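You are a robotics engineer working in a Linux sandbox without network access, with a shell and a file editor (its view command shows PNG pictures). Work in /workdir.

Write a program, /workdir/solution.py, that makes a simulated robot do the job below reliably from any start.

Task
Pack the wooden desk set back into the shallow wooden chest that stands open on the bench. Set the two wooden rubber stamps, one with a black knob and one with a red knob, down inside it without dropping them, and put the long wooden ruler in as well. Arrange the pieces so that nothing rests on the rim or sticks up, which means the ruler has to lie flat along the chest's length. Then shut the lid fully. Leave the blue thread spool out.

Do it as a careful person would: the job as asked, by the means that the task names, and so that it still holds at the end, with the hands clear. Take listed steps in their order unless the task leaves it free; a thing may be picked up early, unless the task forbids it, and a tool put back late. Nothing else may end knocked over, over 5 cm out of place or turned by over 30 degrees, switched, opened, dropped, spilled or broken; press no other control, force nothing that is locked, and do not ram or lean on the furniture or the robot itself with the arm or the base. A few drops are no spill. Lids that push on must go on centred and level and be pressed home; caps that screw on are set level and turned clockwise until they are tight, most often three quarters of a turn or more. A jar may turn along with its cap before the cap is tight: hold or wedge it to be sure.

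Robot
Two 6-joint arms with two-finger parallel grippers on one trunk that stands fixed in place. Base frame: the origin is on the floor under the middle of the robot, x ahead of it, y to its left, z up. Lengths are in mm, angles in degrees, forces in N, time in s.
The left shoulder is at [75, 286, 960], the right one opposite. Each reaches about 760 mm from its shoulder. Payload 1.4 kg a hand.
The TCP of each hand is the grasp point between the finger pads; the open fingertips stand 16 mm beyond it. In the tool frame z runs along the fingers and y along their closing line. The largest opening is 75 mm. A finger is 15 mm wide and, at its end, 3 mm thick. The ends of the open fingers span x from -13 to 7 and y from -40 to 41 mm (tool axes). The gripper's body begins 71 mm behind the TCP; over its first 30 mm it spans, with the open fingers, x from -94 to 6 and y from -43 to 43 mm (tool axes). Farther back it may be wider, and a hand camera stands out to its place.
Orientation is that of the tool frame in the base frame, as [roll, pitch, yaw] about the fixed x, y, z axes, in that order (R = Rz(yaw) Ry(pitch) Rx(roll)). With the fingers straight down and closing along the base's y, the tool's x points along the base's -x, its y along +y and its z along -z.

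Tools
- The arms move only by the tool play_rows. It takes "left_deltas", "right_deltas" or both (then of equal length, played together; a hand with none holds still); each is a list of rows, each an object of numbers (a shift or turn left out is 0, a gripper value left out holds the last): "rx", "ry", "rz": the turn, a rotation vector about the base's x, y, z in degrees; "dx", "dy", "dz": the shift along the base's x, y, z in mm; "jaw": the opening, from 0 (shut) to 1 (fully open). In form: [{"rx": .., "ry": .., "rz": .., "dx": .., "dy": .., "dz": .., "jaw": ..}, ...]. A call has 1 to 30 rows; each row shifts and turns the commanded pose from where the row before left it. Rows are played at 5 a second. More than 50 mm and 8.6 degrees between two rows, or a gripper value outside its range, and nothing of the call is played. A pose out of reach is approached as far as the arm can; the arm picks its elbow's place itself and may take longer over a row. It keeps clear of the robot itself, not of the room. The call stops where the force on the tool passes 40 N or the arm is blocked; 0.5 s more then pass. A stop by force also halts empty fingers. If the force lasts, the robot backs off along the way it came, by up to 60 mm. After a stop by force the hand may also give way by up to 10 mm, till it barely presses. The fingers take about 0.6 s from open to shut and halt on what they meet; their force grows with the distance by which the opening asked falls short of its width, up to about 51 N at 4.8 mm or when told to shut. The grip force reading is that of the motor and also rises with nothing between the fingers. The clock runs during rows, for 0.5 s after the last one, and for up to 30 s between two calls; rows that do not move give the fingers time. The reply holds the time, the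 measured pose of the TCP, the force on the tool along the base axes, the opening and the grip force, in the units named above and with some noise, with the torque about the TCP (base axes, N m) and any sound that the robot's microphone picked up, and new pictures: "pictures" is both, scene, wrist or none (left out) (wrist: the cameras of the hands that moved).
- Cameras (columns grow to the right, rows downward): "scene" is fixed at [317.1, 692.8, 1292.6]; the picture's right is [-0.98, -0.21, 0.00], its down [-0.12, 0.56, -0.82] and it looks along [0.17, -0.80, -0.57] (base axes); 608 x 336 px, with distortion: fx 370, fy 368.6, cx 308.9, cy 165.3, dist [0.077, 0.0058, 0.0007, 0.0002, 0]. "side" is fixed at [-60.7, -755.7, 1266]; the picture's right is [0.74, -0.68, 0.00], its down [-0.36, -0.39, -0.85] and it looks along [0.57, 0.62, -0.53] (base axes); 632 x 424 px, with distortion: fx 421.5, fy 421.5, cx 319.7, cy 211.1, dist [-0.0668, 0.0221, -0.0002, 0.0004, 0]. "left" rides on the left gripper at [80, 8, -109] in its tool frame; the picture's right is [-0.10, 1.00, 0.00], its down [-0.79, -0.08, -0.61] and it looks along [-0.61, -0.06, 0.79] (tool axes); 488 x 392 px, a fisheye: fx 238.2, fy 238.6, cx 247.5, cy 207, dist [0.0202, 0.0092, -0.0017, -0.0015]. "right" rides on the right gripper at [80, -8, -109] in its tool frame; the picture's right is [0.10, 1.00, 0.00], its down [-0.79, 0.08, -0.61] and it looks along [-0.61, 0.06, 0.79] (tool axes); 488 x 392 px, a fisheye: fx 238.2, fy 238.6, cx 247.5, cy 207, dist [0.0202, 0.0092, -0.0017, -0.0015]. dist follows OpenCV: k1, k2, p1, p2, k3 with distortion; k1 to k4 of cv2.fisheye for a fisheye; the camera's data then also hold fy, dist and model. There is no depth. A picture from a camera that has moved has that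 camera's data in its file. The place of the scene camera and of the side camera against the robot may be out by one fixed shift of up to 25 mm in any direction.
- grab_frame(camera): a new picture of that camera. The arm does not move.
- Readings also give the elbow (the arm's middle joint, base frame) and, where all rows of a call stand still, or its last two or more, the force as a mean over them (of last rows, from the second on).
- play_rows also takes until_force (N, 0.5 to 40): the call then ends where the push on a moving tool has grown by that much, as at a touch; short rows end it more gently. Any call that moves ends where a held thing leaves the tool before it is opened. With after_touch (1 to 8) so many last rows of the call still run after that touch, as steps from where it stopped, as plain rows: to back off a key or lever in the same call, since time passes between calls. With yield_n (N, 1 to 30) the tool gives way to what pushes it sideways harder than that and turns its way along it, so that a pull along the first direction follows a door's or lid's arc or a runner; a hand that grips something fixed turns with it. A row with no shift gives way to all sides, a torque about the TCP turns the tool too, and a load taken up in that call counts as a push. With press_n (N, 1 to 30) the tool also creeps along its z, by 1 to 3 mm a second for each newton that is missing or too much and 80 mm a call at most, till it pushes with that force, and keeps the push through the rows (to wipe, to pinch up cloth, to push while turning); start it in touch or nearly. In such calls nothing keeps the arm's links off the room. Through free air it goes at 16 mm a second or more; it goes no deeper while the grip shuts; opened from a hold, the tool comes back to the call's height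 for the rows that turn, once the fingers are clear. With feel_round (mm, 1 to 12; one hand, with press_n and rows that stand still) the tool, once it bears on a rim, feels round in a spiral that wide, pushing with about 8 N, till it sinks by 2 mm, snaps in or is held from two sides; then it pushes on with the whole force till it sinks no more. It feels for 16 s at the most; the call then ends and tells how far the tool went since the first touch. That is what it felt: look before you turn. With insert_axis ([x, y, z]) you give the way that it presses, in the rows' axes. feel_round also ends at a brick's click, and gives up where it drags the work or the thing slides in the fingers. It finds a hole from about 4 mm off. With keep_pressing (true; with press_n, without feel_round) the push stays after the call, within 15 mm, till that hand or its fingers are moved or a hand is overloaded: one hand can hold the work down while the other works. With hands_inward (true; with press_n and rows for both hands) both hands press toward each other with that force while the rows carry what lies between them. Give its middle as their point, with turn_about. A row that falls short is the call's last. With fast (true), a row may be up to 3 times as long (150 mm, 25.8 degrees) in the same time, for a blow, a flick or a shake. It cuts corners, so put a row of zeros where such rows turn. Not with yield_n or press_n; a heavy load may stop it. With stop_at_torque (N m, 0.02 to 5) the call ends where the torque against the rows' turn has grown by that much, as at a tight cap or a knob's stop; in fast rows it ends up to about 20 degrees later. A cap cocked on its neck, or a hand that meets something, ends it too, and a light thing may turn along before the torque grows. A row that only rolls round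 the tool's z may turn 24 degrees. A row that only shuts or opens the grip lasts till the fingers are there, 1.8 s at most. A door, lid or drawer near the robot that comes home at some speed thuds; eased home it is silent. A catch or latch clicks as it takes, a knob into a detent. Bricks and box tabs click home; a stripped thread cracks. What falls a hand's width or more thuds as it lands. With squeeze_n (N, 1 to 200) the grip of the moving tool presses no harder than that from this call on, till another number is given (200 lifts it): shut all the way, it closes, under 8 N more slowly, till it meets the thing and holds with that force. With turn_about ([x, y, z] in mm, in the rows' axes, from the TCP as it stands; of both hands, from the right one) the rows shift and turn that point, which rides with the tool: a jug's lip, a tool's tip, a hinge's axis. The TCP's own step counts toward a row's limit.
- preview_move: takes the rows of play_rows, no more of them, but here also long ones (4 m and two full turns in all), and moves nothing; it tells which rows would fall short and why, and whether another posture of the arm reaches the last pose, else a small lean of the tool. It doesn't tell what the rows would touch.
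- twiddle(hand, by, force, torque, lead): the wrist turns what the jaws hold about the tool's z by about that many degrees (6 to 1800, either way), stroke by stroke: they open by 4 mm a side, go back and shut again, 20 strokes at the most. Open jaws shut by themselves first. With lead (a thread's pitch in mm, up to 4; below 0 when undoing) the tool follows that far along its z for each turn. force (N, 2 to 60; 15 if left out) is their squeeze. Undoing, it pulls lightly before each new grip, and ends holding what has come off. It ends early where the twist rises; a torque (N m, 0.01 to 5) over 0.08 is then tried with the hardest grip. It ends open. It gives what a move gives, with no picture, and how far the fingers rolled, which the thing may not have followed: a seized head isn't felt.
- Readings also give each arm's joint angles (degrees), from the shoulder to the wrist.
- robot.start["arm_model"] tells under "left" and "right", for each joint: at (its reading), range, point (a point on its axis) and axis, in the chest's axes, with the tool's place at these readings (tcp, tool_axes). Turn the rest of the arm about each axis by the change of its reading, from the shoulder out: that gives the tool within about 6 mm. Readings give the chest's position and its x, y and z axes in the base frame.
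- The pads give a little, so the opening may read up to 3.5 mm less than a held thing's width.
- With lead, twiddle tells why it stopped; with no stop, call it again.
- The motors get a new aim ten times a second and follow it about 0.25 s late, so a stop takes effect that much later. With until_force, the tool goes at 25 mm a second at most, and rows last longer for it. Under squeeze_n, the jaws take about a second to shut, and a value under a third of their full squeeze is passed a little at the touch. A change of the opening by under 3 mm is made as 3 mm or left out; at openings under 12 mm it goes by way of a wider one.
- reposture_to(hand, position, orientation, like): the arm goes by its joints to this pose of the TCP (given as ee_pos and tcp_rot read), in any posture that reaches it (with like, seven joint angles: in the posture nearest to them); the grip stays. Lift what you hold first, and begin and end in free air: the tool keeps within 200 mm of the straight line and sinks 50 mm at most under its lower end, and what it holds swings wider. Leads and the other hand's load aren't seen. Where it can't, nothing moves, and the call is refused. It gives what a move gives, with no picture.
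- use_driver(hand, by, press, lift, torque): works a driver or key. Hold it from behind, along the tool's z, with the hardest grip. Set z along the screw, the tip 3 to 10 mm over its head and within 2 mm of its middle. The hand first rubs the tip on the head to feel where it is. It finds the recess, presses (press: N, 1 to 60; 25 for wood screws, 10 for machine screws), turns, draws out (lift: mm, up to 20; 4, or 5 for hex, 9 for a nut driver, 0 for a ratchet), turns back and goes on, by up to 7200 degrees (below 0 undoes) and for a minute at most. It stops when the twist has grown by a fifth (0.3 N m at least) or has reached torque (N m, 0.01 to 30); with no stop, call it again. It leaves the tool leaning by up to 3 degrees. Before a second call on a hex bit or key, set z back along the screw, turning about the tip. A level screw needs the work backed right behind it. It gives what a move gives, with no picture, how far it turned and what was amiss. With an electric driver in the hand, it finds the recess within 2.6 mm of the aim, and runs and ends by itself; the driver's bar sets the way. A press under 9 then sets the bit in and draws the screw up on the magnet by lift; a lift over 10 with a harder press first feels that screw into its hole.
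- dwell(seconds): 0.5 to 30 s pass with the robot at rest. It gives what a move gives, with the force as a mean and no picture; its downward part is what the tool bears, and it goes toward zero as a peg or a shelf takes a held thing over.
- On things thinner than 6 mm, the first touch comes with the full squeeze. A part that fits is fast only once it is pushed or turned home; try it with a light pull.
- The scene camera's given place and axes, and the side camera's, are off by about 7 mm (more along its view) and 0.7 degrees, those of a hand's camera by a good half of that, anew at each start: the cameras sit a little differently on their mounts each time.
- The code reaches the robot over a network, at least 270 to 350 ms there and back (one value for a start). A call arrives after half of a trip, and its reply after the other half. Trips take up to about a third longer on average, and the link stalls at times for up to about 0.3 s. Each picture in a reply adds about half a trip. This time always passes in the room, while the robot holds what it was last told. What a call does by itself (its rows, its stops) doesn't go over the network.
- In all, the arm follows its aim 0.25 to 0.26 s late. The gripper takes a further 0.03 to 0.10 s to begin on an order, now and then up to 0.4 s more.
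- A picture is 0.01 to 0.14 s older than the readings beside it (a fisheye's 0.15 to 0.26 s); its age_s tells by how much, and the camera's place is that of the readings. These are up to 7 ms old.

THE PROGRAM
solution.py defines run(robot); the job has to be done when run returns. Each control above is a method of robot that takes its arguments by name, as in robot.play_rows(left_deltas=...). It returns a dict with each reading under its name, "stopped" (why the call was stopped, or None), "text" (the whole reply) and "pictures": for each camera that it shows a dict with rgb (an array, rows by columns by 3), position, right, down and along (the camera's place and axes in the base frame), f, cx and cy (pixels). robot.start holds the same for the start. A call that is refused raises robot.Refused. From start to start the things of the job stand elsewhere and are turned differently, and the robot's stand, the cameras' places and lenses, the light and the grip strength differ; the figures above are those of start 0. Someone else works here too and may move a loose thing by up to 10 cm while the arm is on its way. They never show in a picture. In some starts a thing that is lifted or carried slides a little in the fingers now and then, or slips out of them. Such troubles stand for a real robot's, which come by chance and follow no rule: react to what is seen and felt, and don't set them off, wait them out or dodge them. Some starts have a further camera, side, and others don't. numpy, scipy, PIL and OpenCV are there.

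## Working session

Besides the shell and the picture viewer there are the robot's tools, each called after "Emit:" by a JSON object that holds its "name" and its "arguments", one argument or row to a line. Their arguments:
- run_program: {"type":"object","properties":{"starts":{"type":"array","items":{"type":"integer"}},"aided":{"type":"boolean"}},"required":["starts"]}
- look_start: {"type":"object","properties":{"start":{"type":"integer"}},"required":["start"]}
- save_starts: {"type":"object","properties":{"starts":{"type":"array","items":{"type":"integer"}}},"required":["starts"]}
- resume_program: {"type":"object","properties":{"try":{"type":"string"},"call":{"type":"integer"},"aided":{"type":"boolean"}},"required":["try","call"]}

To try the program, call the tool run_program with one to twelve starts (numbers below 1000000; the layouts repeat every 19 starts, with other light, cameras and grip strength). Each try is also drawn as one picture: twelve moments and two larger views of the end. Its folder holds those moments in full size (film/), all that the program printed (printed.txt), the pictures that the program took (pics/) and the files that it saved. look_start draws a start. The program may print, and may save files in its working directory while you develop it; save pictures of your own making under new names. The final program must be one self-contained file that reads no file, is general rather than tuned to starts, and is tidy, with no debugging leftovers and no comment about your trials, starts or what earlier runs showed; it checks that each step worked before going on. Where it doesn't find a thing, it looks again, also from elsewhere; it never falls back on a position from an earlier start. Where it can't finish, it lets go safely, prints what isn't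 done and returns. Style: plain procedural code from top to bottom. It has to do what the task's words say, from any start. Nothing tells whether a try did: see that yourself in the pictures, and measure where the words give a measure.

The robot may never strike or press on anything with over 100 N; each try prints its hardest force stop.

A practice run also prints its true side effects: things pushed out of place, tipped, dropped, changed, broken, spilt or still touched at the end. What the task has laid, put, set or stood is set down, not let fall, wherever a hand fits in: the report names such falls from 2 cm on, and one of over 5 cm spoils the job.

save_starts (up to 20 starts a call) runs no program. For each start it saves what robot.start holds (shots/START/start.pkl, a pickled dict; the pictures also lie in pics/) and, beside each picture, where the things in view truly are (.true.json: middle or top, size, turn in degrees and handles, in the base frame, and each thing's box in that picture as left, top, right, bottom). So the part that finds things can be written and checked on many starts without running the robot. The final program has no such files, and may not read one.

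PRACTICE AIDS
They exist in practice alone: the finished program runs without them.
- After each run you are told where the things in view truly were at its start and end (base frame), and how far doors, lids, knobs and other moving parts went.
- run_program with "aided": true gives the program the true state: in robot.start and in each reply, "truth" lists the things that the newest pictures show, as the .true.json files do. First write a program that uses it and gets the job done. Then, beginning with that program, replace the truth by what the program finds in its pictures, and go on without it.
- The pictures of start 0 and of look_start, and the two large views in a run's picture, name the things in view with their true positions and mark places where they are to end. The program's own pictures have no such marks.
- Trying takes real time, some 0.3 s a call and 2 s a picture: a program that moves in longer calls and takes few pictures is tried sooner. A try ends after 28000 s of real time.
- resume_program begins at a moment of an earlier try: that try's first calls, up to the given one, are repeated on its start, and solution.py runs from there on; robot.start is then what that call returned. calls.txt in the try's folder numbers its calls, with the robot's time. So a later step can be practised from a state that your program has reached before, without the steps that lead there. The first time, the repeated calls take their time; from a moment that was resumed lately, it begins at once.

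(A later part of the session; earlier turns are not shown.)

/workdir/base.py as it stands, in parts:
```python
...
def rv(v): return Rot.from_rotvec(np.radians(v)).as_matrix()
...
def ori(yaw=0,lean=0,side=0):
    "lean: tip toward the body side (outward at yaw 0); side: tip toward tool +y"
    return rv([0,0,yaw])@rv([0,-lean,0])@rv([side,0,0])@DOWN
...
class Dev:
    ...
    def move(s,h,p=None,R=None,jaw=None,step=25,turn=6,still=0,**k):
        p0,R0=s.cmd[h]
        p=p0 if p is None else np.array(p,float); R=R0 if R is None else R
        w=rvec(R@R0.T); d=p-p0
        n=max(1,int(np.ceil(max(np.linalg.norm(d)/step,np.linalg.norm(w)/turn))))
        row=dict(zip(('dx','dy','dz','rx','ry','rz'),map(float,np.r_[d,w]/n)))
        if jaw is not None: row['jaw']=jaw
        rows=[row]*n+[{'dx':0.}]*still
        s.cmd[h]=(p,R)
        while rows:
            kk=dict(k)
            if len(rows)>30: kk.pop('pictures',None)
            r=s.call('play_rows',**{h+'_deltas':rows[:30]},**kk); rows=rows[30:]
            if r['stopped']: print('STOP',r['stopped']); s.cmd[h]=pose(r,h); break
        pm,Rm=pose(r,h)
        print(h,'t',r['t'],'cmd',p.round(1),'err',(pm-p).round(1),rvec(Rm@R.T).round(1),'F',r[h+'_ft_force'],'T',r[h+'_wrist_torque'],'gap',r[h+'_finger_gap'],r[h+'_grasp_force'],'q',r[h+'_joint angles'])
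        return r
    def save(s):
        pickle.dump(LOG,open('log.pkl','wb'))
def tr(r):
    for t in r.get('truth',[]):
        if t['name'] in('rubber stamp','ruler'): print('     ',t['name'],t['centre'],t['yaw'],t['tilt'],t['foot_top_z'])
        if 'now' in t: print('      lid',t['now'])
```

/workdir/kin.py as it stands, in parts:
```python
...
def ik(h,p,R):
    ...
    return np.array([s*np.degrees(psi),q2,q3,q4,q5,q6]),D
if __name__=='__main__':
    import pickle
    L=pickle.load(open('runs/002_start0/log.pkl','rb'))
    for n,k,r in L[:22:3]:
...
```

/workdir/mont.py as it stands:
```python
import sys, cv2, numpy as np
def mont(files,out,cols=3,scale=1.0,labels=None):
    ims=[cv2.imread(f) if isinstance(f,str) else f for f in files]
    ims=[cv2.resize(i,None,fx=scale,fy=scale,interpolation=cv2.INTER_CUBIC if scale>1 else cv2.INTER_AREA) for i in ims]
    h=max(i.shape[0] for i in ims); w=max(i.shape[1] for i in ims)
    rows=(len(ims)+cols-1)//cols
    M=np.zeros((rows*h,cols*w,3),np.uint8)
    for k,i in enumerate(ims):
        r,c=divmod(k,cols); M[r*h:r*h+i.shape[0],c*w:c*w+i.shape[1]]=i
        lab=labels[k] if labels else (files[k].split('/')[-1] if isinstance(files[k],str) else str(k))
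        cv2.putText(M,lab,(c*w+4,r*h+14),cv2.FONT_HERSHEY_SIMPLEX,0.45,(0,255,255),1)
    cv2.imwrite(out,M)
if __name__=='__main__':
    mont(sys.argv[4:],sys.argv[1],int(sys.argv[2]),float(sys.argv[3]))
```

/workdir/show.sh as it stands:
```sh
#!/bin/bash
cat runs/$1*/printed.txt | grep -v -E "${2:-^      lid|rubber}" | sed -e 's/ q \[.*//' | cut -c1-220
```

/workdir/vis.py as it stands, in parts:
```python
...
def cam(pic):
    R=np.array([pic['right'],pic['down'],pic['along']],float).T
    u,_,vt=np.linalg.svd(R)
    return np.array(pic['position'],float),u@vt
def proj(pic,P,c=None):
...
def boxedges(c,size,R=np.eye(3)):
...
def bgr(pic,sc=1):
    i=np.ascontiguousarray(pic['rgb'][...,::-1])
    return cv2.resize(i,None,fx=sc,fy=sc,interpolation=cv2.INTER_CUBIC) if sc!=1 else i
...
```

```bash
cd /workdir; ./show.sh 005
```

```text
right t 157.8 cmd [ 484.5 -354.4  467.9] err [ 4.9  0.3 10.6] [-0.  -0.9  0.1] F [-6.0, 0.2, 5.9] T [0.02, 0.04, -0.02] gap 32.9 27.2
      ruler [490.0, -353.0, 465.0] -79.0 0 [463.0, 467.0]
right t 160.6 cmd [ 484.5 -354.4  467.9] err [ 5.1 -0.1 10.9] [-0.  -0.9 -0. ] F [0.1, 0.6, 0.2] T [0.02, -0.04, -0.01] gap 56.0 0.2
right t 162.6 cmd [ 484.5 -354.4  527.9] err [-3.3  0.2  1.2] [-0.   0.1  0. ] F [4.8, 0.2, -6.7] T [0.02, 0.01, -0.01] gap 56.0 0.1
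      ruler [490.0, -353.0, 456.0] -79.0 0 [455.0, 458.0]
TEST -80 0 0 50
right t 164.4 cmd [ 499.3 -431.5  516. ] err [ 6.3  0.3 11. ] [-0.1 -1.   0. ] F [-4.5, 0.2, 3.3] T [0.04, -0.06, -0.04] gap 56.0 0.1
right t 167.6 cmd [ 499.3 -431.5  456. ] err [ 9.2 -0.5 14.9] [-0.1 -1.   0.1] F [-5.2, 0.5, 7.6] T [0.05, 0.01, 0.03] gap 56.0 0.1
right t 169.2 cmd [ 499.3 -431.5  456. ] err [ 9.5 -0.8 14.9] [-0.2 -1.2  0. ] F [0.1, -0.2, 3.9] T [0.09, 0.05, 0.03] gap 32.8 51.0
      ruler [494.0, -352.0, 457.0] -78.0 0 [455.0, 458.0]
right t 174.4 cmd [ 499.3 -431.5  536. ] err [-2.7  1.8  0.6] [-0.1  0.1 -0. ] F [3.9, -1.2, -4.6] T [0.02, 0.01, 0.01] gap 32.8 51.0
      ruler [481.0, -350.0, 522.0] -78.0 1 [519.0, 525.0]
right t 177.2 cmd [ 499.3 -431.5  464. ] err [ 6.  -0.9 11.2] [-0.4 -1.2  0. ] F [0.1, -1.0, 1.1] T [-0.04, 0.03, -0.04] gap 32.8 51.0
right t 179.2 cmd [ 499.3 -431.5  464. ] err [ 5.5 -0.4 10.8] [-0.4 -1.2  0. ] F [-0.8, 0.2, 0.2] T [0.02, 0.0, 0.02] gap 55.8 0.2
right t 181.6 cmd [ 499.3 -431.5  526. ] err [-2.7  1.6  1.1] [-0.   0.2  0. ] F [4.3, -0.6, -4.6] T [0.0, 0.02, 0.01] gap 55.8 0.1
      ruler [490.0, -352.0, 456.0] -78.0 0 [455.0, 458.0]
TEST -80 15 0 50
right t 183.2 cmd [ 501.5 -434.3  515.5] err [ 6.2  2.  13.2] [-3.2 -1.5 -0.7] F [-3.0, 1.0, 3.3] T [-0.1, 0.0, -0.07] gap 55.8 0.1
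right t 186.4 cmd [ 501.5 -434.3  455.5] err [ 9.4  0.1 16.7] [-3.3 -1.8 -0.7] F [-4.8, 2.0, 6.2] T [-0.04, 0.01, -0.01] gap 55.8 0.0
right t 188.1 cmd [ 501.5 -434.3  455.5] err [10.1 -0.3 16.8] [-3.4 -2.  -0.7] F [3.1, -0.2, 0.9] T [-0.17, 0.03, -0.01] gap 32.8 51.4
      ruler [494.0, -351.0, 457.0] -77.0 0 [455.0, 458.0]
right t 193.2 cmd [ 501.5 -434.3  535.5] err [-4.2  3.3  1.2] [-2.9  0.  -0.7] F [3.8, -1.1, -4.0] T [-0.04, 0.06, -0.01] gap 32.8 51.5
      ruler [480.0, -348.0, 521.0] -77.0 2 [517.0, 526.0]
right t 195.9 cmd [ 501.5 -434.3  463.5] err [ 5.6  0.2 11.6] [-3.3 -1.5 -0.7] F [-6.2, 2.8, 4.7] T [-0.1, -0.05, -0.04] gap 32.8 51.0
right t 198.4 cmd [ 501.5 -434.3  463.5] err [ 7.   0.3 12.1] [-3.3 -1.6 -0.6] F [0.4, 0.4, -0.6] T [-0.01, 0.01, 0.02] gap 55.8 0.0
right t 200.7 cmd [ 501.5 -434.3  525.5] err [-2.7  3.3  2. ] [-2.7 -0.3 -0.7] F [6.6, -1.8, -7.2] T [-0.03, 0.01, -0.03] gap 55.8 0.1
      ruler [490.0, -351.0, 456.0] -78.0 0 [455.0, 458.0]
TEST 0 0 3 50
right t 202.4 cmd [ 484.8 -350.8  516. ] err [-3.5  2.1  3. ] [-2.2 -0.5 -0.2] F [2.7, 0.0, -2.5] T [0.09, 0.01, 0.05] gap 55.8 0.0
right t 205.7 cmd [ 484.8 -350.8  456. ] err [ 8.1  2.9 15.7] [-2.4 -1.9 -0.2] F [-4.5, 0.3, 5.8] T [0.12, -0.08, 0.01] gap 55.6 0.0
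right t 207.4 cmd [ 484.8 -350.8  456. ] err [10.1  2.4 15.6] [-2.3 -2.1 -0.3] F [-1.5, 0.0, 1.9] T [0.04, -0.01, 0.02] gap 32.8 51.1
      ruler [497.0, -349.0, 457.0] -78.0 0 [455.0, 458.0]
right t 212.4 cmd [ 484.8 -350.8  536. ] err [-2.2  2.7  2.3] [-2.5 -0.5 -0.3] F [2.8, -0.2, -4.2] T [0.01, 0.0, -0.01] gap 32.8 50.4
      ruler [483.0, -350.0, 523.0] -78.0 2 [521.0, 525.0]
right t 215.2 cmd [ 484.8 -350.8  464. ] err [ 5.3  2.3 12.7] [-2.5 -1.6 -0.4] F [-5.8, 0.5, 5.5] T [-0.01, -0.05, 0.02] gap 32.8 50.9
right t 217.8 cmd [ 484.8 -350.8  464. ] err [ 6.4  2.2 13.2] [-2.5 -1.6 -0.4] F [0.2, 0.1, -0.2] T [0.01, 0.02, -0.02] gap 55.8 0.0
right t 220.1 cmd [ 484.8 -350.8  526. ] err [-1.3  1.8  4.6] [-2.5 -0.6 -0.4] F [6.4, -0.1, -6.3] T [0.03, 0.03, -0.03] gap 55.8 0.2
      ruler [491.0, -350.0, 456.0] -78.0 0 [455.0, 458.0]
TEST 0 0 -3 50
right t 221.5 cmd [ 484.2 -350.2  516. ] err [-4.3  2.8  3.3] [-2.8 -0.2 -0.6] F [4.5, -0.4, -4.1] T [-0.04, 0.03, -0.03] gap 55.8 0.1
right t 224.7 cmd [ 484.2 -350.2  456. ] err [ 7.5  2.6 16.4] [-2.8 -1.7 -0.7] F [-3.2, 0.3, 4.7] T [-0.01, 0.02, 0.01] gap 55.8 0.1
right t 226.6 cmd [ 484.2 -350.2  456. ] err [ 9.8  1.7 17.6] [-3.1 -2.1 -0.8] F [-2.6, 0.3, 3.6] T [-0.06, 0.01, -0.02] gap 0.0 39.1
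      ruler [515.0, -348.0, 456.0] -78.0 0 [455.0, 458.0]
right t 231.6 cmd [ 484.2 -350.2  536. ] err [-2.   1.4  4.4] [-3.  -0.7 -0.7] F [1.9, 0.5, -2.1] T [-0.05, -0.07, 0.03] gap 0.0 39.5
      ruler [508.0, -347.0, 456.0] -76.0 0 [455.0, 458.0]
right t 234.4 cmd [ 484.2 -350.2  464. ] err [ 6.3  2.  13.9] [-3.  -1.7 -0.8] F [-5.6, 0.1, 6.0] T [-0.08, -0.05, -0.01] gap 0.0 39.5
right t 236.7 cmd [ 484.2 -350.2  464. ] err [ 7.7  1.4 14.4] [-3.  -2.1 -0.8] F [0.6, 0.9, -0.5] T [-0.04, 0.02, -0.04] gap 56.3 0.1
right t 238.9 cmd [ 484.2 -350.2  526. ] err [-1.   2.3  4.1] [-2.9 -0.8 -0.7] F [2.5, 0.5, -5.4] T [-0.02, -0.03, 0.0] gap 56.3 0.0
      ruler [508.0, -347.0, 456.0] -76.0 0 [455.0, 458.0]
TEST 0 0 6 50
right t 240.3 cmd [ 503.6 -346.6  515.9] err [ 6.6  3.4 13.5] [-2.3 -2.1 -0.6] F [-7.1, 0.0, 6.2] T [0.02, -0.06, -0.07] gap 56.3 0.0
right t 243.5 cmd [ 503.6 -346.6  455.9] err [ 7.8  2.8 17.2] [-2.3 -2.1 -0.5] F [-6.1, -0.1, 5.7] T [0.08, -0.04, 0.0] gap 56.3 0.0
right t 245.4 cmd [ 503.6 -346.6  455.9] err [11.4  2.1 17.2] [-2.9 -2.7 -0.3] F [3.3, 1.1, -0.5] T [0.04, 0.07, -0.04] gap 0.0 35.9
      ruler [499.0, -351.0, 456.0] -76.0 0 [455.0, 458.0]
right t 250.3 cmd [ 503.6 -346.6  535.9] err [-3.4  1.8  4.6] [-3.1 -0.5 -0.3] F [4.1, -0.1, -3.6] T [-0.03, 0.04, -0.02] gap 0.0 36.5
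      ruler [489.0, -353.0, 456.0] -74.0 0 [455.0, 458.0]
right t 253.1 cmd [ 503.6 -346.6  463.9] err [ 6.7  1.6 14.6] [-3.  -1.9 -0.4] F [-8.8, -0.7, 7.6] T [0.03, -0.05, -0.01] gap 0.0 36.2
right t 255.8 cmd [ 503.6 -346.6  463.9] err [ 9.2  1.6 16.4] [-3.  -2.2 -0.4] F [2.1, -0.2, -1.3] T [0.01, 0.02, 0.0] gap 56.2 0.2
right t 258.0 cmd [ 503.6 -346.6  525.9] err [-3.6  1.8  3.2] [-2.8 -0.6 -0.3] F [4.4, -0.2, -4.8] T [0.0, 0.05, 0.0] gap 56.2 0.1
      ruler [489.0, -353.0, 456.0] -74.0 0 [455.0, 458.0]
TEST 0 0 -6 50
right t 259.6 cmd [ 481.4 -353.5  515.9] err [-4.2  2.7  4. ] [-2.9 -0.3 -0.8] F [2.8, 0.2, -4.5] T [-0.03, 0.08, -0.04] gap 56.2 0.0
right t 262.8 cmd [ 481.4 -353.5  455.9] err [ 8.1  2.3 18.2] [-3.  -1.7 -0.9] F [-2.6, 0.8, 5.2] T [-0.06, 0.02, -0.02] gap 56.2 0.0
right t 264.4 cmd [ 481.4 -353.5  455.9] err [ 8.6  0.6 17.7] [-3.2 -1.8 -1.2] F [-2.2, 1.4, 3.6] T [-0.04, 0.06, -0.01] gap 0.0 29.7
      ruler [510.0, -349.0, 456.0] -73.0 0 [455.0, 458.0]
right t 269.4 cmd [ 481.4 -353.5  535.9] err [-2.   1.6  5.2] [-2.9 -0.8 -1.1] F [1.6, 0.1, -3.9] T [-0.07, -0.02, -0.05] gap 0.0 30.5
      ruler [510.0, -349.0, 456.0] -73.0 0 [455.0, 458.0]
right t 272.3 cmd [ 481.4 -353.5  463.9] err [ 5.3  1.6 14.9] [-3.  -1.6 -1.1] F [-2.4, 0.4, 3.6] T [-0.02, 0.03, -0.03] gap 0.0 29.5
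right t 274.5 cmd [ 481.4 -353.5  463.9] err [ 5.2  1.9 15.1] [-3.  -1.6 -1.1] F [-0.2, 0.3, 1.2] T [0.0, -0.01, 0.03] gap 56.7 0.1
right t 276.8 cmd [ 481.4 -353.5  525.9] err [-1.9  3.   5.3] [-2.6 -0.9 -0.7] F [2.3, -0.7, -4.4] T [0.01, -0.03, 0.0] gap 56.7 0.0
      ruler [510.0, -349.0, 456.0] -73.0 0 [455.0, 458.0]
TEST -110 10 0 50
right t 278.6 cmd [ 537.  -456.9  515.8] err [-10.3  32.5  18.3] [-5.5 -4.2 -1.5] F [-5.7, 1.4, 3.5] T [-0.02, -0.04, -0.01] gap 56.7 0.0
right t 281.8 cmd [ 537.  -456.9  455.8] err [-9.5 31.9 19.1] [-5.6 -4.3 -1.4] F [-5.1, 1.5, 4.8] T [-0.02, -0.01, -0.02] gap 56.7 0.1
right t 283.7 cmd [ 537.  -456.9  455.8] err [-9.5 32.6 19.4] [-5.2 -4.2 -1.4] F [-4.1, 0.9, 4.3] T [-0.02, -0.01, 0.02] gap 0.0 40.0
      ruler [510.0, -349.0, 456.0] -73.0 0 [455.0, 458.0]
right t 288.7 cmd [ 537.  -456.9  535.8] err [-18.   35.    7.1] [-5.  -3.  -1.4] F [3.4, -0.2, -4.3] T [0.02, 0.01, 0.03] gap 0.0 39.1
      ruler [504.0, -347.0, 456.0] -74.0 0 [455.0, 458.0]
right t 291.5 cmd [ 537.  -456.9  463.8] err [-9.  32.8 18.3] [-5.3 -4.4 -1.4] F [-7.2, 1.0, 6.5] T [0.02, -0.05, 0.03] gap 0.0 39.3
right t 294.2 cmd [ 537.  -456.9  463.8] err [-7.9 32.9 19.3] [-5.3 -4.4 -1.4] F [-2.8, 1.0, 2.8] T [-0.01, -0.02, 0.01] gap 56.0 0.0
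right t 296.6 cmd [ 537.  -456.9  525.8] err [-19.5  35.2   8.1] [-4.9 -2.9 -1.4] F [5.8, -1.0, -4.5] T [-0.01, 0.04, 0.02] gap 56.0 0.0
      ruler [504.0, -347.0, 456.0] -74.0 0 [455.0, 458.0]
```

```bash
cd /workdir; cat > e5.py <<'E'
def tipP(tip,R): return np.array(tip,float)-16*R[:,2]
def run(robot):
    d=Dev(robot); h='right'
    try:
        d.move('left',(250,330,1000),ori(0))
        R=ori(15,50)
        r=d.move(h,(520,-150,930),R,jaw=0,pictures='both'); tr(r)
        r=d.move(h,tipP((730,-100,860),R),R,pictures='both'); tr(r)
        r=d.move(h,tipP((730,-100,800),R),R,step=8,pictures='both'); tr(r)
        for x,z in ((710,800),(690,800),(670,800),(650,798),(630,795),(600,785),(570,770),(540,750)):
            r=d.move(h,tipP((x,-100,z),R),R,step=4,still=4,pictures='both'); tr(r); print([l for l in r['text'].split('\n') if 'sound' in l or 'heard' in l])
        r=d.move(h,tipP((540,-100,860),R),R,step=10,still=10,pictures='both'); tr(r)
    finally:
        d.save()
E
cat base.py e5.py > solution.py
cat > search.py <<'E'
from kin import *
import itertools
def handpts(g):
    P=[]
    for t in np.linspace(0,1,9):
        z=16-t*82
        for x in np.linspace(-13-t*55,7,3):
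            for s in(-1,1): P.append((x,s*(g/2+3+t*22),z))
    for x in np.linspace(-94,6,5):
        for y in np.linspace(-45,45,4):
            for z in (-71,-86,-101): P.append((x,y,z))
    for dx,dy,dz in itertools.product((-16,0,16),repeat=3): P.append((88+dx,-8+dy,-118+dz))
    return np.array(P,float)
def clear(P,cx,cy):
    Q=P-[cx,cy,455]; d=1e9
    for c,h in (((-127.5,0,44),(7.5,235,44)),((127.5,0,44),(7.5,235,44)),((0,-227.5,44),(135,7.5,44)),((0,227.5,44),(135,7.5,44)),((153,0,226),(15,235,137))):
        e=np.abs(Q-c)-h; d=min(d,(np.linalg.norm(np.maximum(e,0),axis=1)+np.minimum(e.max(1),0)).min())
    return d
H=handpts(46)
for cx,cy in ((540,185),(540,85),(490,85),(440,85)):
  for base in (90,-90):
   for off in (50,80,110):
    best=[]
    for dev in (0,-10,-20):
      b=None
      for lean in range(-20,35,5):
        for side in range(0,35,5):
          R=rv([0,0,dev])@rv([0,-side,0])@ori(base,lean)
          u=rv([0,0,dev])@[0,1,0]
          y=cy-220+12+(156-off)*u[1]+17*abs(u[0])
          for x in range(cx-95,cx+20,5):
            tip=np.array([x,y,468+4+20*np.sin(np.radians(side))]); p=tip-16*R[:,2]
            if x-(156-off)*u[0]-17<cx-112: continue
            q,D=ik('right',p,R)
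            if abs(q[5])>114: continue
            if b is not None and D+side*0.7>=b[0]: break
            if clear(p+H@R.T,cx,cy)>=10:
                b=(D+side*0.7,int(D),lean,side,x-cx,int(q[5])); break
      best.append(b and b[1:])
    print(cx,cy,base,off,best)
E
python3 search.py
```

```text
540 185 90 50 [(531, 15, 30, -20, -50), (547, 15, 25, -25, -39), (564, 15, 15, -35, -28)]
540 185 90 80 [(487, 30, 25, -30, -54), (503, 30, 15, -35, -42), (530, 20, 15, -35, -31)]
540 185 90 110 [(485, 25, 20, -35, -55), (488, 30, 15, -35, -45), (491, 30, 15, -30, -35)]
540 185 -90 50 [None, None, None]
540 185 -90 80 [None, None, None]
540 185 -90 110 [None, None, None]
540 85 90 50 [(473, 15, 30, -20, -58), (487, 15, 25, -25, -47), (500, 15, 20, -30, -36)]
540 85 90 80 [(442, 30, 25, -30, -63), (457, 30, 15, -35, -51), (476, 20, 15, -35, -39)]
540 85 90 110 [(442, 25, 20, -35, -64), (438, 30, 25, -20, -56), (447, 30, 15, -30, -44)]
540 85 -90 50 [(531, -10, 10, 15, 113), None, None]
540 85 -90 80 [(529, 0, 10, 15, 113), None, None]
540 85 -90 110 [(562, 10, 0, 5, 113), None, None]
490 85 90 50 [(441, 15, 30, -20, -54), (455, 15, 25, -25, -43), (467, 15, 20, -30, -33)]
490 85 90 80 [(407, 30, 25, -30, -60), (420, 30, 15, -35, -48), (441, 20, 15, -35, -36)]
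490 85 90 110 [(405, 25, 20, -35, -61), (409, 30, 15, -35, -52), (411, 30, 15, -30, -41)]
490 85 -90 50 [None, None, None]
490 85 -90 80 [None, None, None]
490 85 -90 110 [None, None, None]
440 85 90 50 [(418, 15, 20, -35, -48), (429, 15, 20, -30, -38), (439, 15, 15, -35, -28)]
440 85 90 80 [(376, 30, 25, -30, -57), (387, 30, 15, -35, -45), (408, 20, 15, -35, -32)]
440 85 90 110 [(372, 25, 20, -35, -58), (375, 30, 15, -35, -48), (377, 30, 15, -30, -38)]
440 85 -90 50 [None, None, None]
440 85 -90 80 [None, None, None]
440 85 -90 110 [None, None, None]
```

Emit:
{"name": "run_program", "arguments": {
  "starts": [0],
  "aided": true
}}

```text
start 0: the program ran to its end; ended at 44 s after 13 calls; force stops 0; side effects: none; picture: runs/006_start0/film.png
truly, at the start (base frame, mm): rubber stamp middle [440.0, -240.0, 492.0], turned -90.0 degrees; silverware chest top [540.0, 85.0, 468.0], turned -90.0 degrees; rubber stamp middle [440.0, -360.0, 492.0], turned -90.0 degrees; ruler middle [540.0, -340.0, 456.0], turned -90.0 degrees; silverware chest lid middle [693.0, 85.0, 681.0], turned to 92.0 degrees (shut 0.0, open 92.0)
truly, at the end (base frame, mm): rubber stamp middle [440.0, -240.0, 492.0], turned -90.0 degrees; silverware chest top [540.0, 85.0, 468.0], turned -90.0 degrees; rubber stamp middle [440.0, -360.0, 492.0], turned -90.0 degrees; ruler middle [540.0, -340.0, 456.0], turned -90.0 degrees; silverware chest lid middle [540.0, 85.0, 555.0], turned to -0.0 degrees (shut 0.0, open 92.0); silverware chest middle [540.0, 85.0, 499.0], turned -90.0 degrees; wooden bench middle [592.0, -185.0, 431.0], turned -90.0 degrees
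truly, parts that move: silverware chest lid turns from 0 (shut) to 92 (open) degrees: 92 at the start, -0 to 92 on the way, -0 at the end; box corner sash lock turns from 0 (shut) to 80 (open) degrees: -0 at the start, -0 to -0 on the way, -0 at the end
rubber stamp [440.0, -240.0, 492.0] -90.0 0 [455.0, 530.0]
      rubber stamp [440.0, -360.0, 492.0] -90.0 0 [455.0, 530.0]
      ruler [540.0, -340.0, 456.0] -90.0 0 [455.0, 458.0]
      lid 81.2
[]
right t 23.8 cmd [ 638.2 -103.2  808.3] err [ 6.8  3.9 14.2] [ 1.2 -2.9  0.7] F [5.5, 2.3, 0.8] T [0.05, 0.02, 0.05] gap 0.0 38.5 q [19.5, 52.7, 0.0, 78.9, -4.6, 92.8, 2.6]
      rubber stamp [440.0, -240.0, 492.0] -90.0 0 [455.0, 530.0]
      rubber stamp [440.0, -360.0, 492.0] -90.0 0 [455.0, 530.0]
      ruler [540.0, -340.0, 456.0] -90.0 0 [455.0, 458.0]
      lid 76.7
[]
right t 26.9 cmd [ 618.2 -103.2  805.3] err [0.1 1.3 5.2] [ 0.5 -1.   0.6] F [2.2, 0.4, -1.1] T [0.05, -0.08, 0.08] gap 0.0 37.2 q [20.3, 49.5, 0.0, 86.8, -7.4, 93.5, 3.1]
      rubber stamp [440.0, -240.0, 492.0] -90.0 0 [455.0, 530.0]
      rubber stamp [440.0, -360.0, 492.0] -90.0 0 [455.0, 530.0]
      ruler [540.0, -340.0, 456.0] -90.0 0 [455.0, 458.0]
      lid -0.0
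['heard: thud']
right t 30.5 cmd [ 588.2 -103.2  795.3] err [-5.3 -2.6 -5.4] [-0.4  0.9  0.5] F [4.8, 1.1, -2.0] T [-0.01, 0.08, 0.08] gap 0.0 37.9 q [21.4, 46.5, 0.0, 97.0, -12.3, 94.6, 3.8]
      rubber stamp [440.0, -240.0, 492.0] -90.0 0 [455.0, 530.0]
      rubber stamp [440.0, -360.0, 492.0] -90.0 0 [455.0, 530.0]
      ruler [540.0, -340.0, 456.0] -90.0 0 [455.0, 458.0]
      lid -0.0
[]
right t 34.2 cmd [ 558.2 -103.2  780.3] err [-5.3 -2.1 -6.7] [-0.4  0.9  0.5] F [3.9, 0.6, -1.9] T [-0.03, 0.04, 0.03] gap 0.0 37.9 q [22.9, 44.5, 0.0, 105.9, -19.1, 95.7, 4.8]
      rubber stamp [440.0, -240.0, 492.0] -90.0 0 [455.0, 530.0]
      rubber stamp [440.0, -360.0, 492.0] -90.0 0 [455.0, 530.0]
      ruler [540.0, -340.0, 456.0] -90.0 0 [455.0, 458.0]
      lid -0.0
[]
right t 38.2 cmd [ 528.2 -103.2  760.3] err [-6.2 -2.9 -5.7] [-0.5  0.9  0.5] F [3.2, 1.5, -1.4] T [-0.01, 0.07, 0.05] gap 0.0 37.6 q [24.6, 43.8, 0.0, 114.3, -26.7, 96.9, 5.8]
      rubber stamp [440.0, -240.0, 492.0] -90.0 0 [455.0, 530.0]
      rubber stamp [440.0, -360.0, 492.0] -90.0 0 [455.0, 530.0]
      ruler [540.0, -340.0, 456.0] -90.0 0 [455.0, 458.0]
      lid -0.0
[]
right t 43.5 cmd [ 528.2 -103.2  870.3] err [-7.2 -2.2 -6.8] [-0.3  0.7  0.5] F [-0.2, -0.4, -2.5] T [-0.01, -0.05, 0.06] gap 0.0 37.9 q [24.7, 26.9, 0.0, 110.8, -6.6, 97.0, 5.9]
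      rubber stamp [440.0, -240.0, 492.0] -90.0 0 [455.0, 530.0]
      rubber stamp [440.0, -360.0, 492.0] -90.0 0 [455.0, 530.0]
      ruler [540.0, -340.0, 456.0] -90.0 0 [455.0, 458.0]
      lid -0.0
```

```bash
cd /workdir; ./show.sh 006 'ruler|rubber'
```

```text
left t 2.9 cmd [ 250.  330. 1000.] err [-0.7  0.4  0.3] [-0.   0.3  0. ] F [1.0, -0.7, 0.2] T [0.02, -0.01, 0.07] gap 75.1 0.1
right t 5.7 cmd [ 520. -150.  930.] err [ 1.1 -0.4  6.9] [ 0.3 -0.3 -0.2] F [-0.1, -0.5, 2.8] T [0.04, 0.1, 0.01] gap 0.0 37.6
      lid 92.0
right t 8.9 cmd [ 718.2 -103.2  870.3] err [-6.7  1.1  1.9] [-0.  0.  0.] F [4.5, 1.7, -1.1] T [-0.02, 0.03, -0.06] gap 0.0 37.8
      lid 92.0
      lid -0.0
right t 11.6 cmd [ 718.2 -103.2  810.3] err [ 1.2  1.4 14.3] [ 0.5 -1.8 -0.1] F [7.2, 1.7, 1.6] T [-0.05, 0.1, -0.04] gap 0.0 37.8
      lid 92.0
right t 14.6 cmd [ 698.2 -103.2  810.3] err [ 8.5  3.3 15.6] [ 1.1 -3.7  0.4] F [8.8, 2.9, -0.1] T [0.04, -0.01, 0.04] gap 0.0 38.4
      lid 89.5
[]
right t 17.5 cmd [ 678.2 -103.2  810.3] err [ 7.6  3.4 15.9] [ 1.3 -3.5  0.7] F [6.3, 1.3, 1.1] T [0.04, 0.02, 0.05] gap 0.0 37.4
      lid 85.2
[]
right t 20.6 cmd [ 658.2 -103.2  810.3] err [ 8.4  3.6 15. ] [ 1.3 -3.1  0.7] F [5.6, 1.8, 1.0] T [0.04, 0.04, 0.07] gap 0.0 37.5
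      lid 81.2
[]
right t 23.8 cmd [ 638.2 -103.2  808.3] err [ 6.8  3.9 14.2] [ 1.2 -2.9  0.7] F [5.5, 2.3, 0.8] T [0.05, 0.02, 0.05] gap 0.0 38.5
      lid 76.7
[]
right t 26.9 cmd [ 618.2 -103.2  805.3] err [0.1 1.3 5.2] [ 0.5 -1.   0.6] F [2.2, 0.4, -1.1] T [0.05, -0.08, 0.08] gap 0.0 37.2
      lid -0.0
['heard: thud']
right t 30.5 cmd [ 588.2 -103.2  795.3] err [-5.3 -2.6 -5.4] [-0.4  0.9  0.5] F [4.8, 1.1, -2.0] T [-0.01, 0.08, 0.08] gap 0.0 37.9
      lid -0.0
[]
right t 34.2 cmd [ 558.2 -103.2  780.3] err [-5.3 -2.1 -6.7] [-0.4  0.9  0.5] F [3.9, 0.6, -1.9] T [-0.03, 0.04, 0.03] gap 0.0 37.9
      lid -0.0
[]
right t 38.2 cmd [ 528.2 -103.2  760.3] err [-6.2 -2.9 -5.7] [-0.5  0.9  0.5] F [3.2, 1.5, -1.4] T [-0.01, 0.07, 0.05] gap 0.0 37.6
      lid -0.0
[]
right t 43.5 cmd [ 528.2 -103.2  870.3] err [-7.2 -2.2 -6.8] [-0.3  0.7  0.5] F [-0.2, -0.4, -2.5] T [-0.01, -0.05, 0.06] gap 0.0 37.9
      lid -0.0
```

```bash
cd /workdir; P=runs/006_start0/pics; ls $P/*.png | tr '\n' ' '; python3 - <<'E'
from vis import *
L=pickle.load(open('runs/006_start0/log.pkl','rb'))
ims=[bgr(L[k][2]['pictures'][c]) for k in (2,4,8,13) for c in ('right','scene','side') if c in L[k][2]['pictures']]
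mont(ims,'v/a.png',3)
E
```

```text
runs/006_start0/pics/000_left.png runs/006_start0/pics/000_right.png runs/006_start0/pics/000_scene.png runs/006_start0/pics/000_side.png runs/006_start0/pics/002_right.png runs/006_start0/pics/002_scene.png runs/006_start0/pics/003_right.png runs/006_start0/pics/003_scene.png runs/006_start0/pics/004_right.png runs/006_start0/pics/004_scene.png runs/006_start0/pics/005_right.png runs/006_start0/pics/005_scene.png runs/006_start0/pics/006_right.png runs/006_start0/pics/006_scene.png runs/006_start0/pics/007_right.png runs/006_start0/pics/007_scene.png runs/006_start0/pics/008_right.png runs/006_start0/pics/008_scene.png runs/006_start0/pics/009_right.png runs/006_start0/pics/009_scene.png runs/006_start0/pics/010_right.png runs/006_start0/pics/010_scene.png runs/006_start0/pics/011_right.png runs/006_start0/pics/011_scene.png runs/006_start0/pics/012_right.png runs/006_start0/pics/012_scene.png runs/006_start0/pics/013_right.png runs/006_start0/pics/013_scene.png 
```

View /workdir/v/a.png

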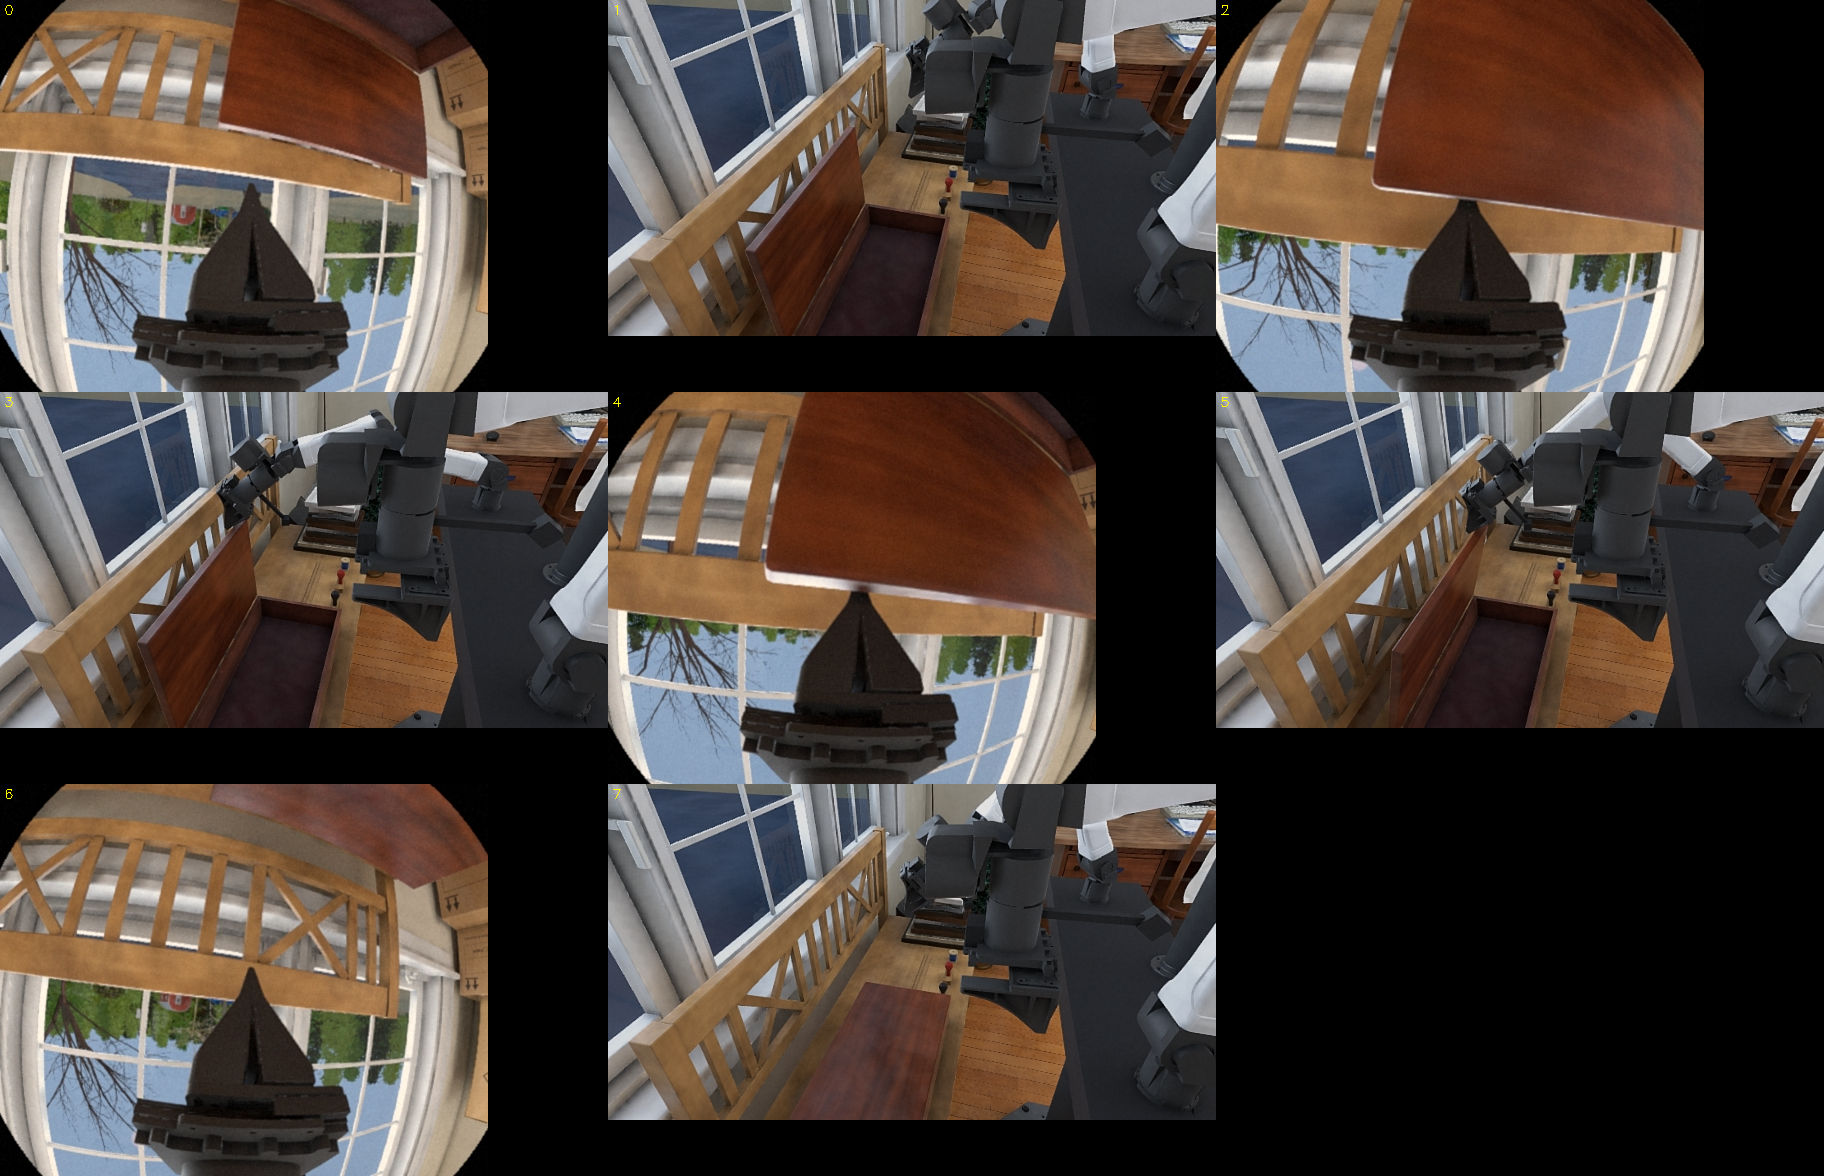

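```bash
cd /workdir; cat > trk.py <<'E'
from vis import *
from scipy.ndimage import map_coordinates
G=dict(X=135,Y=235,H=88,t=15,F=13,a0=2,a1=272,b0=0,b1=21,LY=235,px=137,pz=89)
def boxes(G,ang=92):
    X,Y,H,t,F=[G[k] for k in 'XYHtF']; I=np.eye(3)
    B=[((s*(X-t/2),0,H/2),(t/2,Y,H/2),I) for s in(-1,1)]+[((0,s*(Y-t/2),H/2),(X,t/2,H/2),I) for s in(-1,1)]+[((0,0,F/2),(X,Y,F/2),I)]
    R=rv([0,ang,0]); c=np.array([G['px'],0,G['pz']])+R@[-(G['a0']+G['a1'])/2,0,(G['b0']+G['b1'])/2]
    return B+[(c,((G['a1']-G['a0'])/2,G['LY'],(G['b1']-G['b0'])/2),R)]
def hit(o,P,B):
    "first hit parameter along o->P, and box index"
    best=np.full(len(P),np.inf); idx=np.full(len(P),-1)
    for i,(c,h,R) in enumerate(B):
        oo=(o-np.array(c))@R; d=(P-o)@R; d=np.where(np.abs(d)<1e-9,1e-9,d)
        t1=(-np.array(h)-oo)/d; t2=(np.array(h)-oo)/d
        tn=np.minimum(t1,t2).max(1); tf=np.maximum(t1,t2).min(1)
        m=(tn<=tf)&(tn>0)&(tn<best); best[m]=tn[m]; idx[m]=i
    return best,idx
def edges(G,ang=92,n=None):
    X,Y,H,t,F=[G[k] for k in 'XYHtF']
    E=boxedges((0,0,H/2),(2*X,2*Y,H))
    E+=[e for e in boxedges((0,0,(H+F)/2),(2*X-2*t,2*Y-2*t,H-F)) if abs(e[0][2]-e[1][2])<1]
    c,h,R=boxes(G,ang)[-1]; E+=boxedges(c,2*np.array(h),R)
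    P=[];T=[];I=[]
    for i,(a,b) in enumerate(E):
        k=int(round(np.linalg.norm(b-a)/50))*6
        if n is not None: k=n[i]
        for s in (np.arange(k)+1)/(k+1): P.append(a+s*(b-a)); T.append((b-a)/np.linalg.norm(b-a)); I.append(i)
    return np.array(P),np.array(T),np.array(I)
def handmask(pic,hand,gap):
    c=(np.array([80,-8. if hand=='right' else 8.,-109]),None)
    s=1 if hand=='right' else -1
    R=np.array([[0.1*s,1,0],[-0.79,0.08*s,-0.61],[-0.61,0.06*s,0.79]]).T; u,_,vt=np.linalg.svd(R); c=(c[0],u@vt)
    M=np.zeros(pic['rgb'].shape[:2],np.uint8)
    for s in(-1,1):
        g=gap/2
        pts=[(x,s*y,z) for z,xs,th in((16,(-4,6),2),(-15,(-20,6),11),(-45,(-50,6),23),(-62,(-80,6),27),(-72,(-80,6),27)) for x in xs for y in(g,g+th)]
        cv2.fillConvexPoly(M,cv2.convexHull(proj(pic,pts,c).astype(np.int32)),1)
    pts=[(x,y,z) for x in(-90,8) for y in(-42,42) for z in(-64,-130)]
    cv2.fillConvexPoly(M,cv2.convexHull(proj(pic,pts,c).astype(np.int32)),1)
    yy,xx=np.mgrid[:M.shape[0],:M.shape[1]]
    M=cv2.dilate(M,np.ones((15,15),np.uint8))
    M[np.hypot(xx-pic['cx'],yy-pic['cy'])>255]=1
    return M
def unproj(pic,uv):
    x=(uv[...,0]-pic['cx'])/pic['f']; y=(uv[...,1]-pic['cy'])/pic['fy']; r=np.hypot(x,y)+1e-12; k=pic['dist']; th=r.copy()
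    for _ in range(6):
        t2=th*th; th=r/(1+t2*(k[0]+t2*(k[1]+t2*(k[2]+t2*k[3]))))
    return np.stack([np.sin(th)*x/r,np.sin(th)*y/r,np.cos(th)],-1)
def label(pic,c,uv,B):
    "0 outside, 1 wood, 2 velvet, 3 lid"
    P=c[0]+unproj(pic,uv)@c[1].T
    t,i=hit(c[0],P,B)
    return np.select([i<0,i==4,i==5],[0,2,3],1)
def feats(pic):
    g=pic['rgb'].astype(np.float32)
    return g
def samples(pic,c,G,M,ang=92):
    P,T,I=edges(G,ang); B=boxes(G,ang)
    t,_=hit(c[0],P,B); dist=np.linalg.norm(P-c[0],axis=1)
    uv=proj(pic,P,c); tu=proj(pic,P+T,c)-uv; L=np.linalg.norm(tu,axis=1); tu/=L[:,None]; n=tu[:,::-1]*[1,-1]
    ok=((1-t)*dist<1.5)&(uv>4).all(1)&(uv<np.array(M.shape[::-1])-5).all(1)
    k=np.where(ok)[0]; k=k[M[uv[k,1].astype(int),uv[k,0].astype(int)]==0]
    la=label(pic,c,uv[k]-1.0*n[k],B); lb=label(pic,c,uv[k]+1.0*n[k],B)
    sil=(la==0)!=(lb==0); vel=((la==2)!=(lb==2))&~sil
    sg=np.where(sil,np.where(lb==0,1,-1),np.where(lb==2,1,-1))
    m=sil|vel
    k=k[m]
    return k,P[k],uv[k],n[k]*sg[m,None],np.where(sil,0,1)[m],I[k]
def measure(pic,uv,n,kind,reach):
    img=pic['rgb'].astype(np.float32)
    s=np.arange(-reach-3,reach+3.01,0.5); tt=n[:,::-1]*[1,-1]
    prof=0
    for w in(-2,-1,0,1,2):
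        Q=(uv[:,None]+s[None,:,None]*n[:,None]+w*tt[:,None]).astype(np.float32)
        prof=prof+cv2.remap(img,Q[...,0],Q[...,1],cv2.INTER_LINEAR,borderMode=cv2.BORDER_REPLICATE)/5
    l=np.log(prof+6)
    f=np.where(kind[:,None]==0,l[...,1]-l[...,0],l[...,2]-l[...,1])
    step=(f[:,9:]+f[:,8:-1]+f[:,7:-2]-f[:,2:-7]-f[:,1:-8]-f[:,:-9])/3
    step=(step[:,1:]+step[:,:-1])/2; ss=s[5:-5]
    sc=step*np.exp(-0.5*(ss/(reach*1.0))**2)
    j=np.clip(sc.argmax(1),1,len(ss)-2); r=np.arange(len(j))
    a,b,c=step[r,j-1],step[r,j],step[r,j+1]
    off=ss[j]+0.5*np.clip(0.5*(a-c)/np.minimum(a-2*b+c,-1e-6),-1,1)
    # refine on the linear colour step
    lin=prof
    g=np.linalg.norm(lin[:,8:-2]+lin[:,7:-3]-lin[:,3:-7]-lin[:,2:-8],axis=2)
    g2=g*(np.abs(ss[None]-off[:,None])<=1.5)
    j=np.clip(g2.argmax(1),1,len(ss)-2); a,b2,c=g[r,j-1],g[r,j],g[r,j+1]
    peak=(b2>=a)&(b2>=c)
    off2=np.where(peak,ss[j]+0.5*np.clip(0.5*(a-c)/np.minimum(a-2*b2+c,-1e-6),-1,1),off)
    return off2,b
def shift(c,x):
    return c[0]+x[:3],rv(x[3:])@c[1]
def track(pic,c0,G,M,sig=(12,12,12,3,3,3),reaches=(16,10,6,4,3,3),ang=92):
    x=np.zeros(6); Pi=np.diag(1/np.array(sig,float)**2)
    for reach in reaches:
        c=shift(c0,x)
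        k,P,uv,n,kind,I=samples(pic,c,G,M,ang)
        if len(k)<10: return c,x,None
        off,st=measure(pic,uv,n,kind,reach)
        tgt=uv+off[:,None]*n; w0=(st>0.06)*np.where(kind==0,1,0.5)
        for it in range(6):
            f=lambda x:((proj(pic,P,shift(c0,x))-tgt)*n).sum(1)
            r=f(x); J=np.stack([(f(x+0.01*e)-r)/0.01 for e in np.eye(6)],1)
            s=max(0.6,reach/(2+it)); w=w0/(1+(r/s)**2)**2/(1.5*s)**2/3
            Hh=J.T@(J*w[:,None]); x=x-np.linalg.solve(Hh+Pi,J.T@(w*r)+Pi@x)
    r=f(x)
    return shift(c0,x),x,dict(k=k,P=P,tgt=tgt,n=n,r=r,w=w,I=I,H=Hh,good=((np.abs(r)<1)&(w0>0)).mean(),kind=kind)
def views(run,org):
    L=pickle.load(open(f'runs/{run}/log.pkl','rb')); last={}; V=[]
    for nm,k,r in L:
        last={**last,**r}
        for h in('left','right'):
            if h in r['pictures']:
                p=r['pictures'][h]; t,R=cam(p)
                V.append(dict(pic=p,h=h,c0=(t-org,R),r=last,M=handmask(p,h,last[h+'_finger_gap'])))
    return V
def show(v,sc=1):
    i=bgr(v['pic'],sc); m=v['m']
    cs,_=cv2.findContours(v['M'],cv2.RETR_LIST,cv2.CHAIN_APPROX_NONE); cv2.drawContours(i,[c*sc for c in cs],-1,(255,255,0),1)
    if m:
        for u,r,w in zip(m['tgt'],m['r'],m['w']):
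            cv2.circle(i,tuple((((u+.5)*sc-.5)*16).astype(int)),16,(0,255,0) if abs(r)<1 and w>0 else (0,0,255),-1,cv2.LINE_AA,4)
    return i
if __name__=='__main__':
    V=views('002_start0',np.array([540,85,455.]))
    for v in V:
        v['c'],x,v['m']=track(v['pic'],v['c0'],G,v['M'])
        m=v['m']; print(v['h'],x.round(1),m and (len(m['r']),m['good'].round(2),np.sqrt(np.diag(np.linalg.inv(m['H']+1e-6*np.eye(6)))).round(2)))
    mont([show(V[k]) for k in (0,1,3,5,7,8,10,11,14,19,20,21)],'v/a.png',3)
E
time python3 trk.py
```

```text
left [5.2 3.9 6.  1.1 1.6 3.1] (290, np.float64(0.72), array([ 8.4 , 18.03,  6.12,  1.28,  0.79,  0.57]))
right [ 0.9 -3.8  3.6 -1.6  0.1  0.8] (385, np.float64(0.67), array([5.17, 4.83, 6.51, 0.41, 0.49, 0.25]))
right [ 1.6 -2.2  3.5 -1.7  0.2  1. ] (382, np.float64(0.68), array([3.46, 3.96, 4.61, 0.41, 0.39, 0.22]))
right [ 1.5  0.5 -0.1 -1.9  0.2  1. ] (325, np.float64(0.7), array([2.74, 2.68, 4.04, 0.34, 0.39, 0.18]))
right [ 5.7 -1.5 10.5 -2.1  1.7  1. ] (198, np.float64(0.86), array([2.54, 1.92, 3.71, 0.37, 0.51, 0.23]))
right [ 2.2 -4.3  4.5 -1.8  1.3  0.4] (200, np.float64(0.86), array([1.6 , 1.7 , 2.01, 0.29, 0.34, 0.23]))
right [ 1.5 -1.5 -0.8 -1.3  0.3  0.6] (102, np.float64(0.85), array([ 3.59, 18.55, 34.77,  2.42,  0.88,  0.22]))
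right [ 1.4 -0.5 -1.6 -1.3  0.2  0.2] (54, np.float64(0.83), array([30.68, 26.34, 21.52,  2.02,  2.19,  3.42]))
right [-2.1 -0.3 -3.5 -1.   0.6  1. ] (31, np.float64(0.58), array([927.2 , 779.99, 714.58,  73.71,  58.78, 114.67]))
right [ 2.3 -0.9  2.6 -2.1 -0.3  0.6] (112, np.float64(0.64), array([6.02, 2.53, 6.41, 0.39, 0.9 , 0.43]))
right [10.8 -3.2  7.1 -2.2  1.1  0.4] (333, np.float64(0.81), array([1.71, 1.2 , 2.01, 0.18, 0.35, 0.14]))
right [ 7.7 -5.4  3.5 -2.2  1.  -0.1] (312, np.float64(0.67), array([0.66, 1.51, 1.69, 0.17, 0.27, 0.21]))
right [-0.4 -1.7 -2.2 -2.  -0.4  1.1] (363, np.float64(0.64), array([2.53, 3.02, 3.66, 0.33, 0.39, 0.19]))
right [ 1.9  0.3 -0.1 -2.1  0.3  0.9] (309, np.float64(0.68), array([2.74, 2.75, 4.25, 0.36, 0.4 , 0.18]))
right [ 5.8 -1.2  1.  -1.1  1.7  1. ] (168, np.float64(0.65), array([2.92, 3.04, 3.93, 0.37, 0.53, 0.36]))
right [ 2.8 -2.5  3.7 -1.7  0.4  0.9] (334, np.float64(0.75), array([3.22, 3.65, 4.21, 0.38, 0.34, 0.21]))
right [ 2.7 -1.9  4.1 -1.8  0.4  0.9] (392, np.float64(0.7), array([3.08, 3.45, 4.16, 0.37, 0.33, 0.2 ]))
right [ 1.8 -2.1  4.4 -1.7  0.4  0.8] (438, np.float64(0.67), array([3.65, 3.36, 4.21, 0.35, 0.37, 0.21]))
left [3.5 0.8 6.1 1.  1.7 3. ] (286, np.float64(0.55), array([ 4.9 , 12.71,  3.01,  1.18,  0.57,  0.39]))
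left [3.  0.6 5.8 1.  1.8 2.9] (298, np.float64(0.52), array([1.36, 2.19, 1.33, 0.21, 0.22, 0.18]))
left [ 6.6  2.2 11.9 -0.4  3.6  3. ] (297, np.float64(0.6), array([1.35, 1.59, 1.54, 0.21, 0.26, 0.18]))
left [-2.2  7.   3.3  1.1  1.5  3.3] (229, np.float64(0.8), array([2.  , 2.32, 1.53, 0.3 , 0.39, 0.13]))
left [-2.5  4.7  2.  -0.1  1.2  2.8] (316, np.float64(0.54), array([4.69, 5.37, 5.15, 0.5 , 0.62, 0.27]))
left [0.6 2.5 3.  0.1 1.5 2.9] (315, np.float64(0.54), array([6.22, 7.41, 5.89, 0.75, 0.8 , 0.29]))
real	0m2.074s
user	0m2.057s
sys	0m0.133s
```

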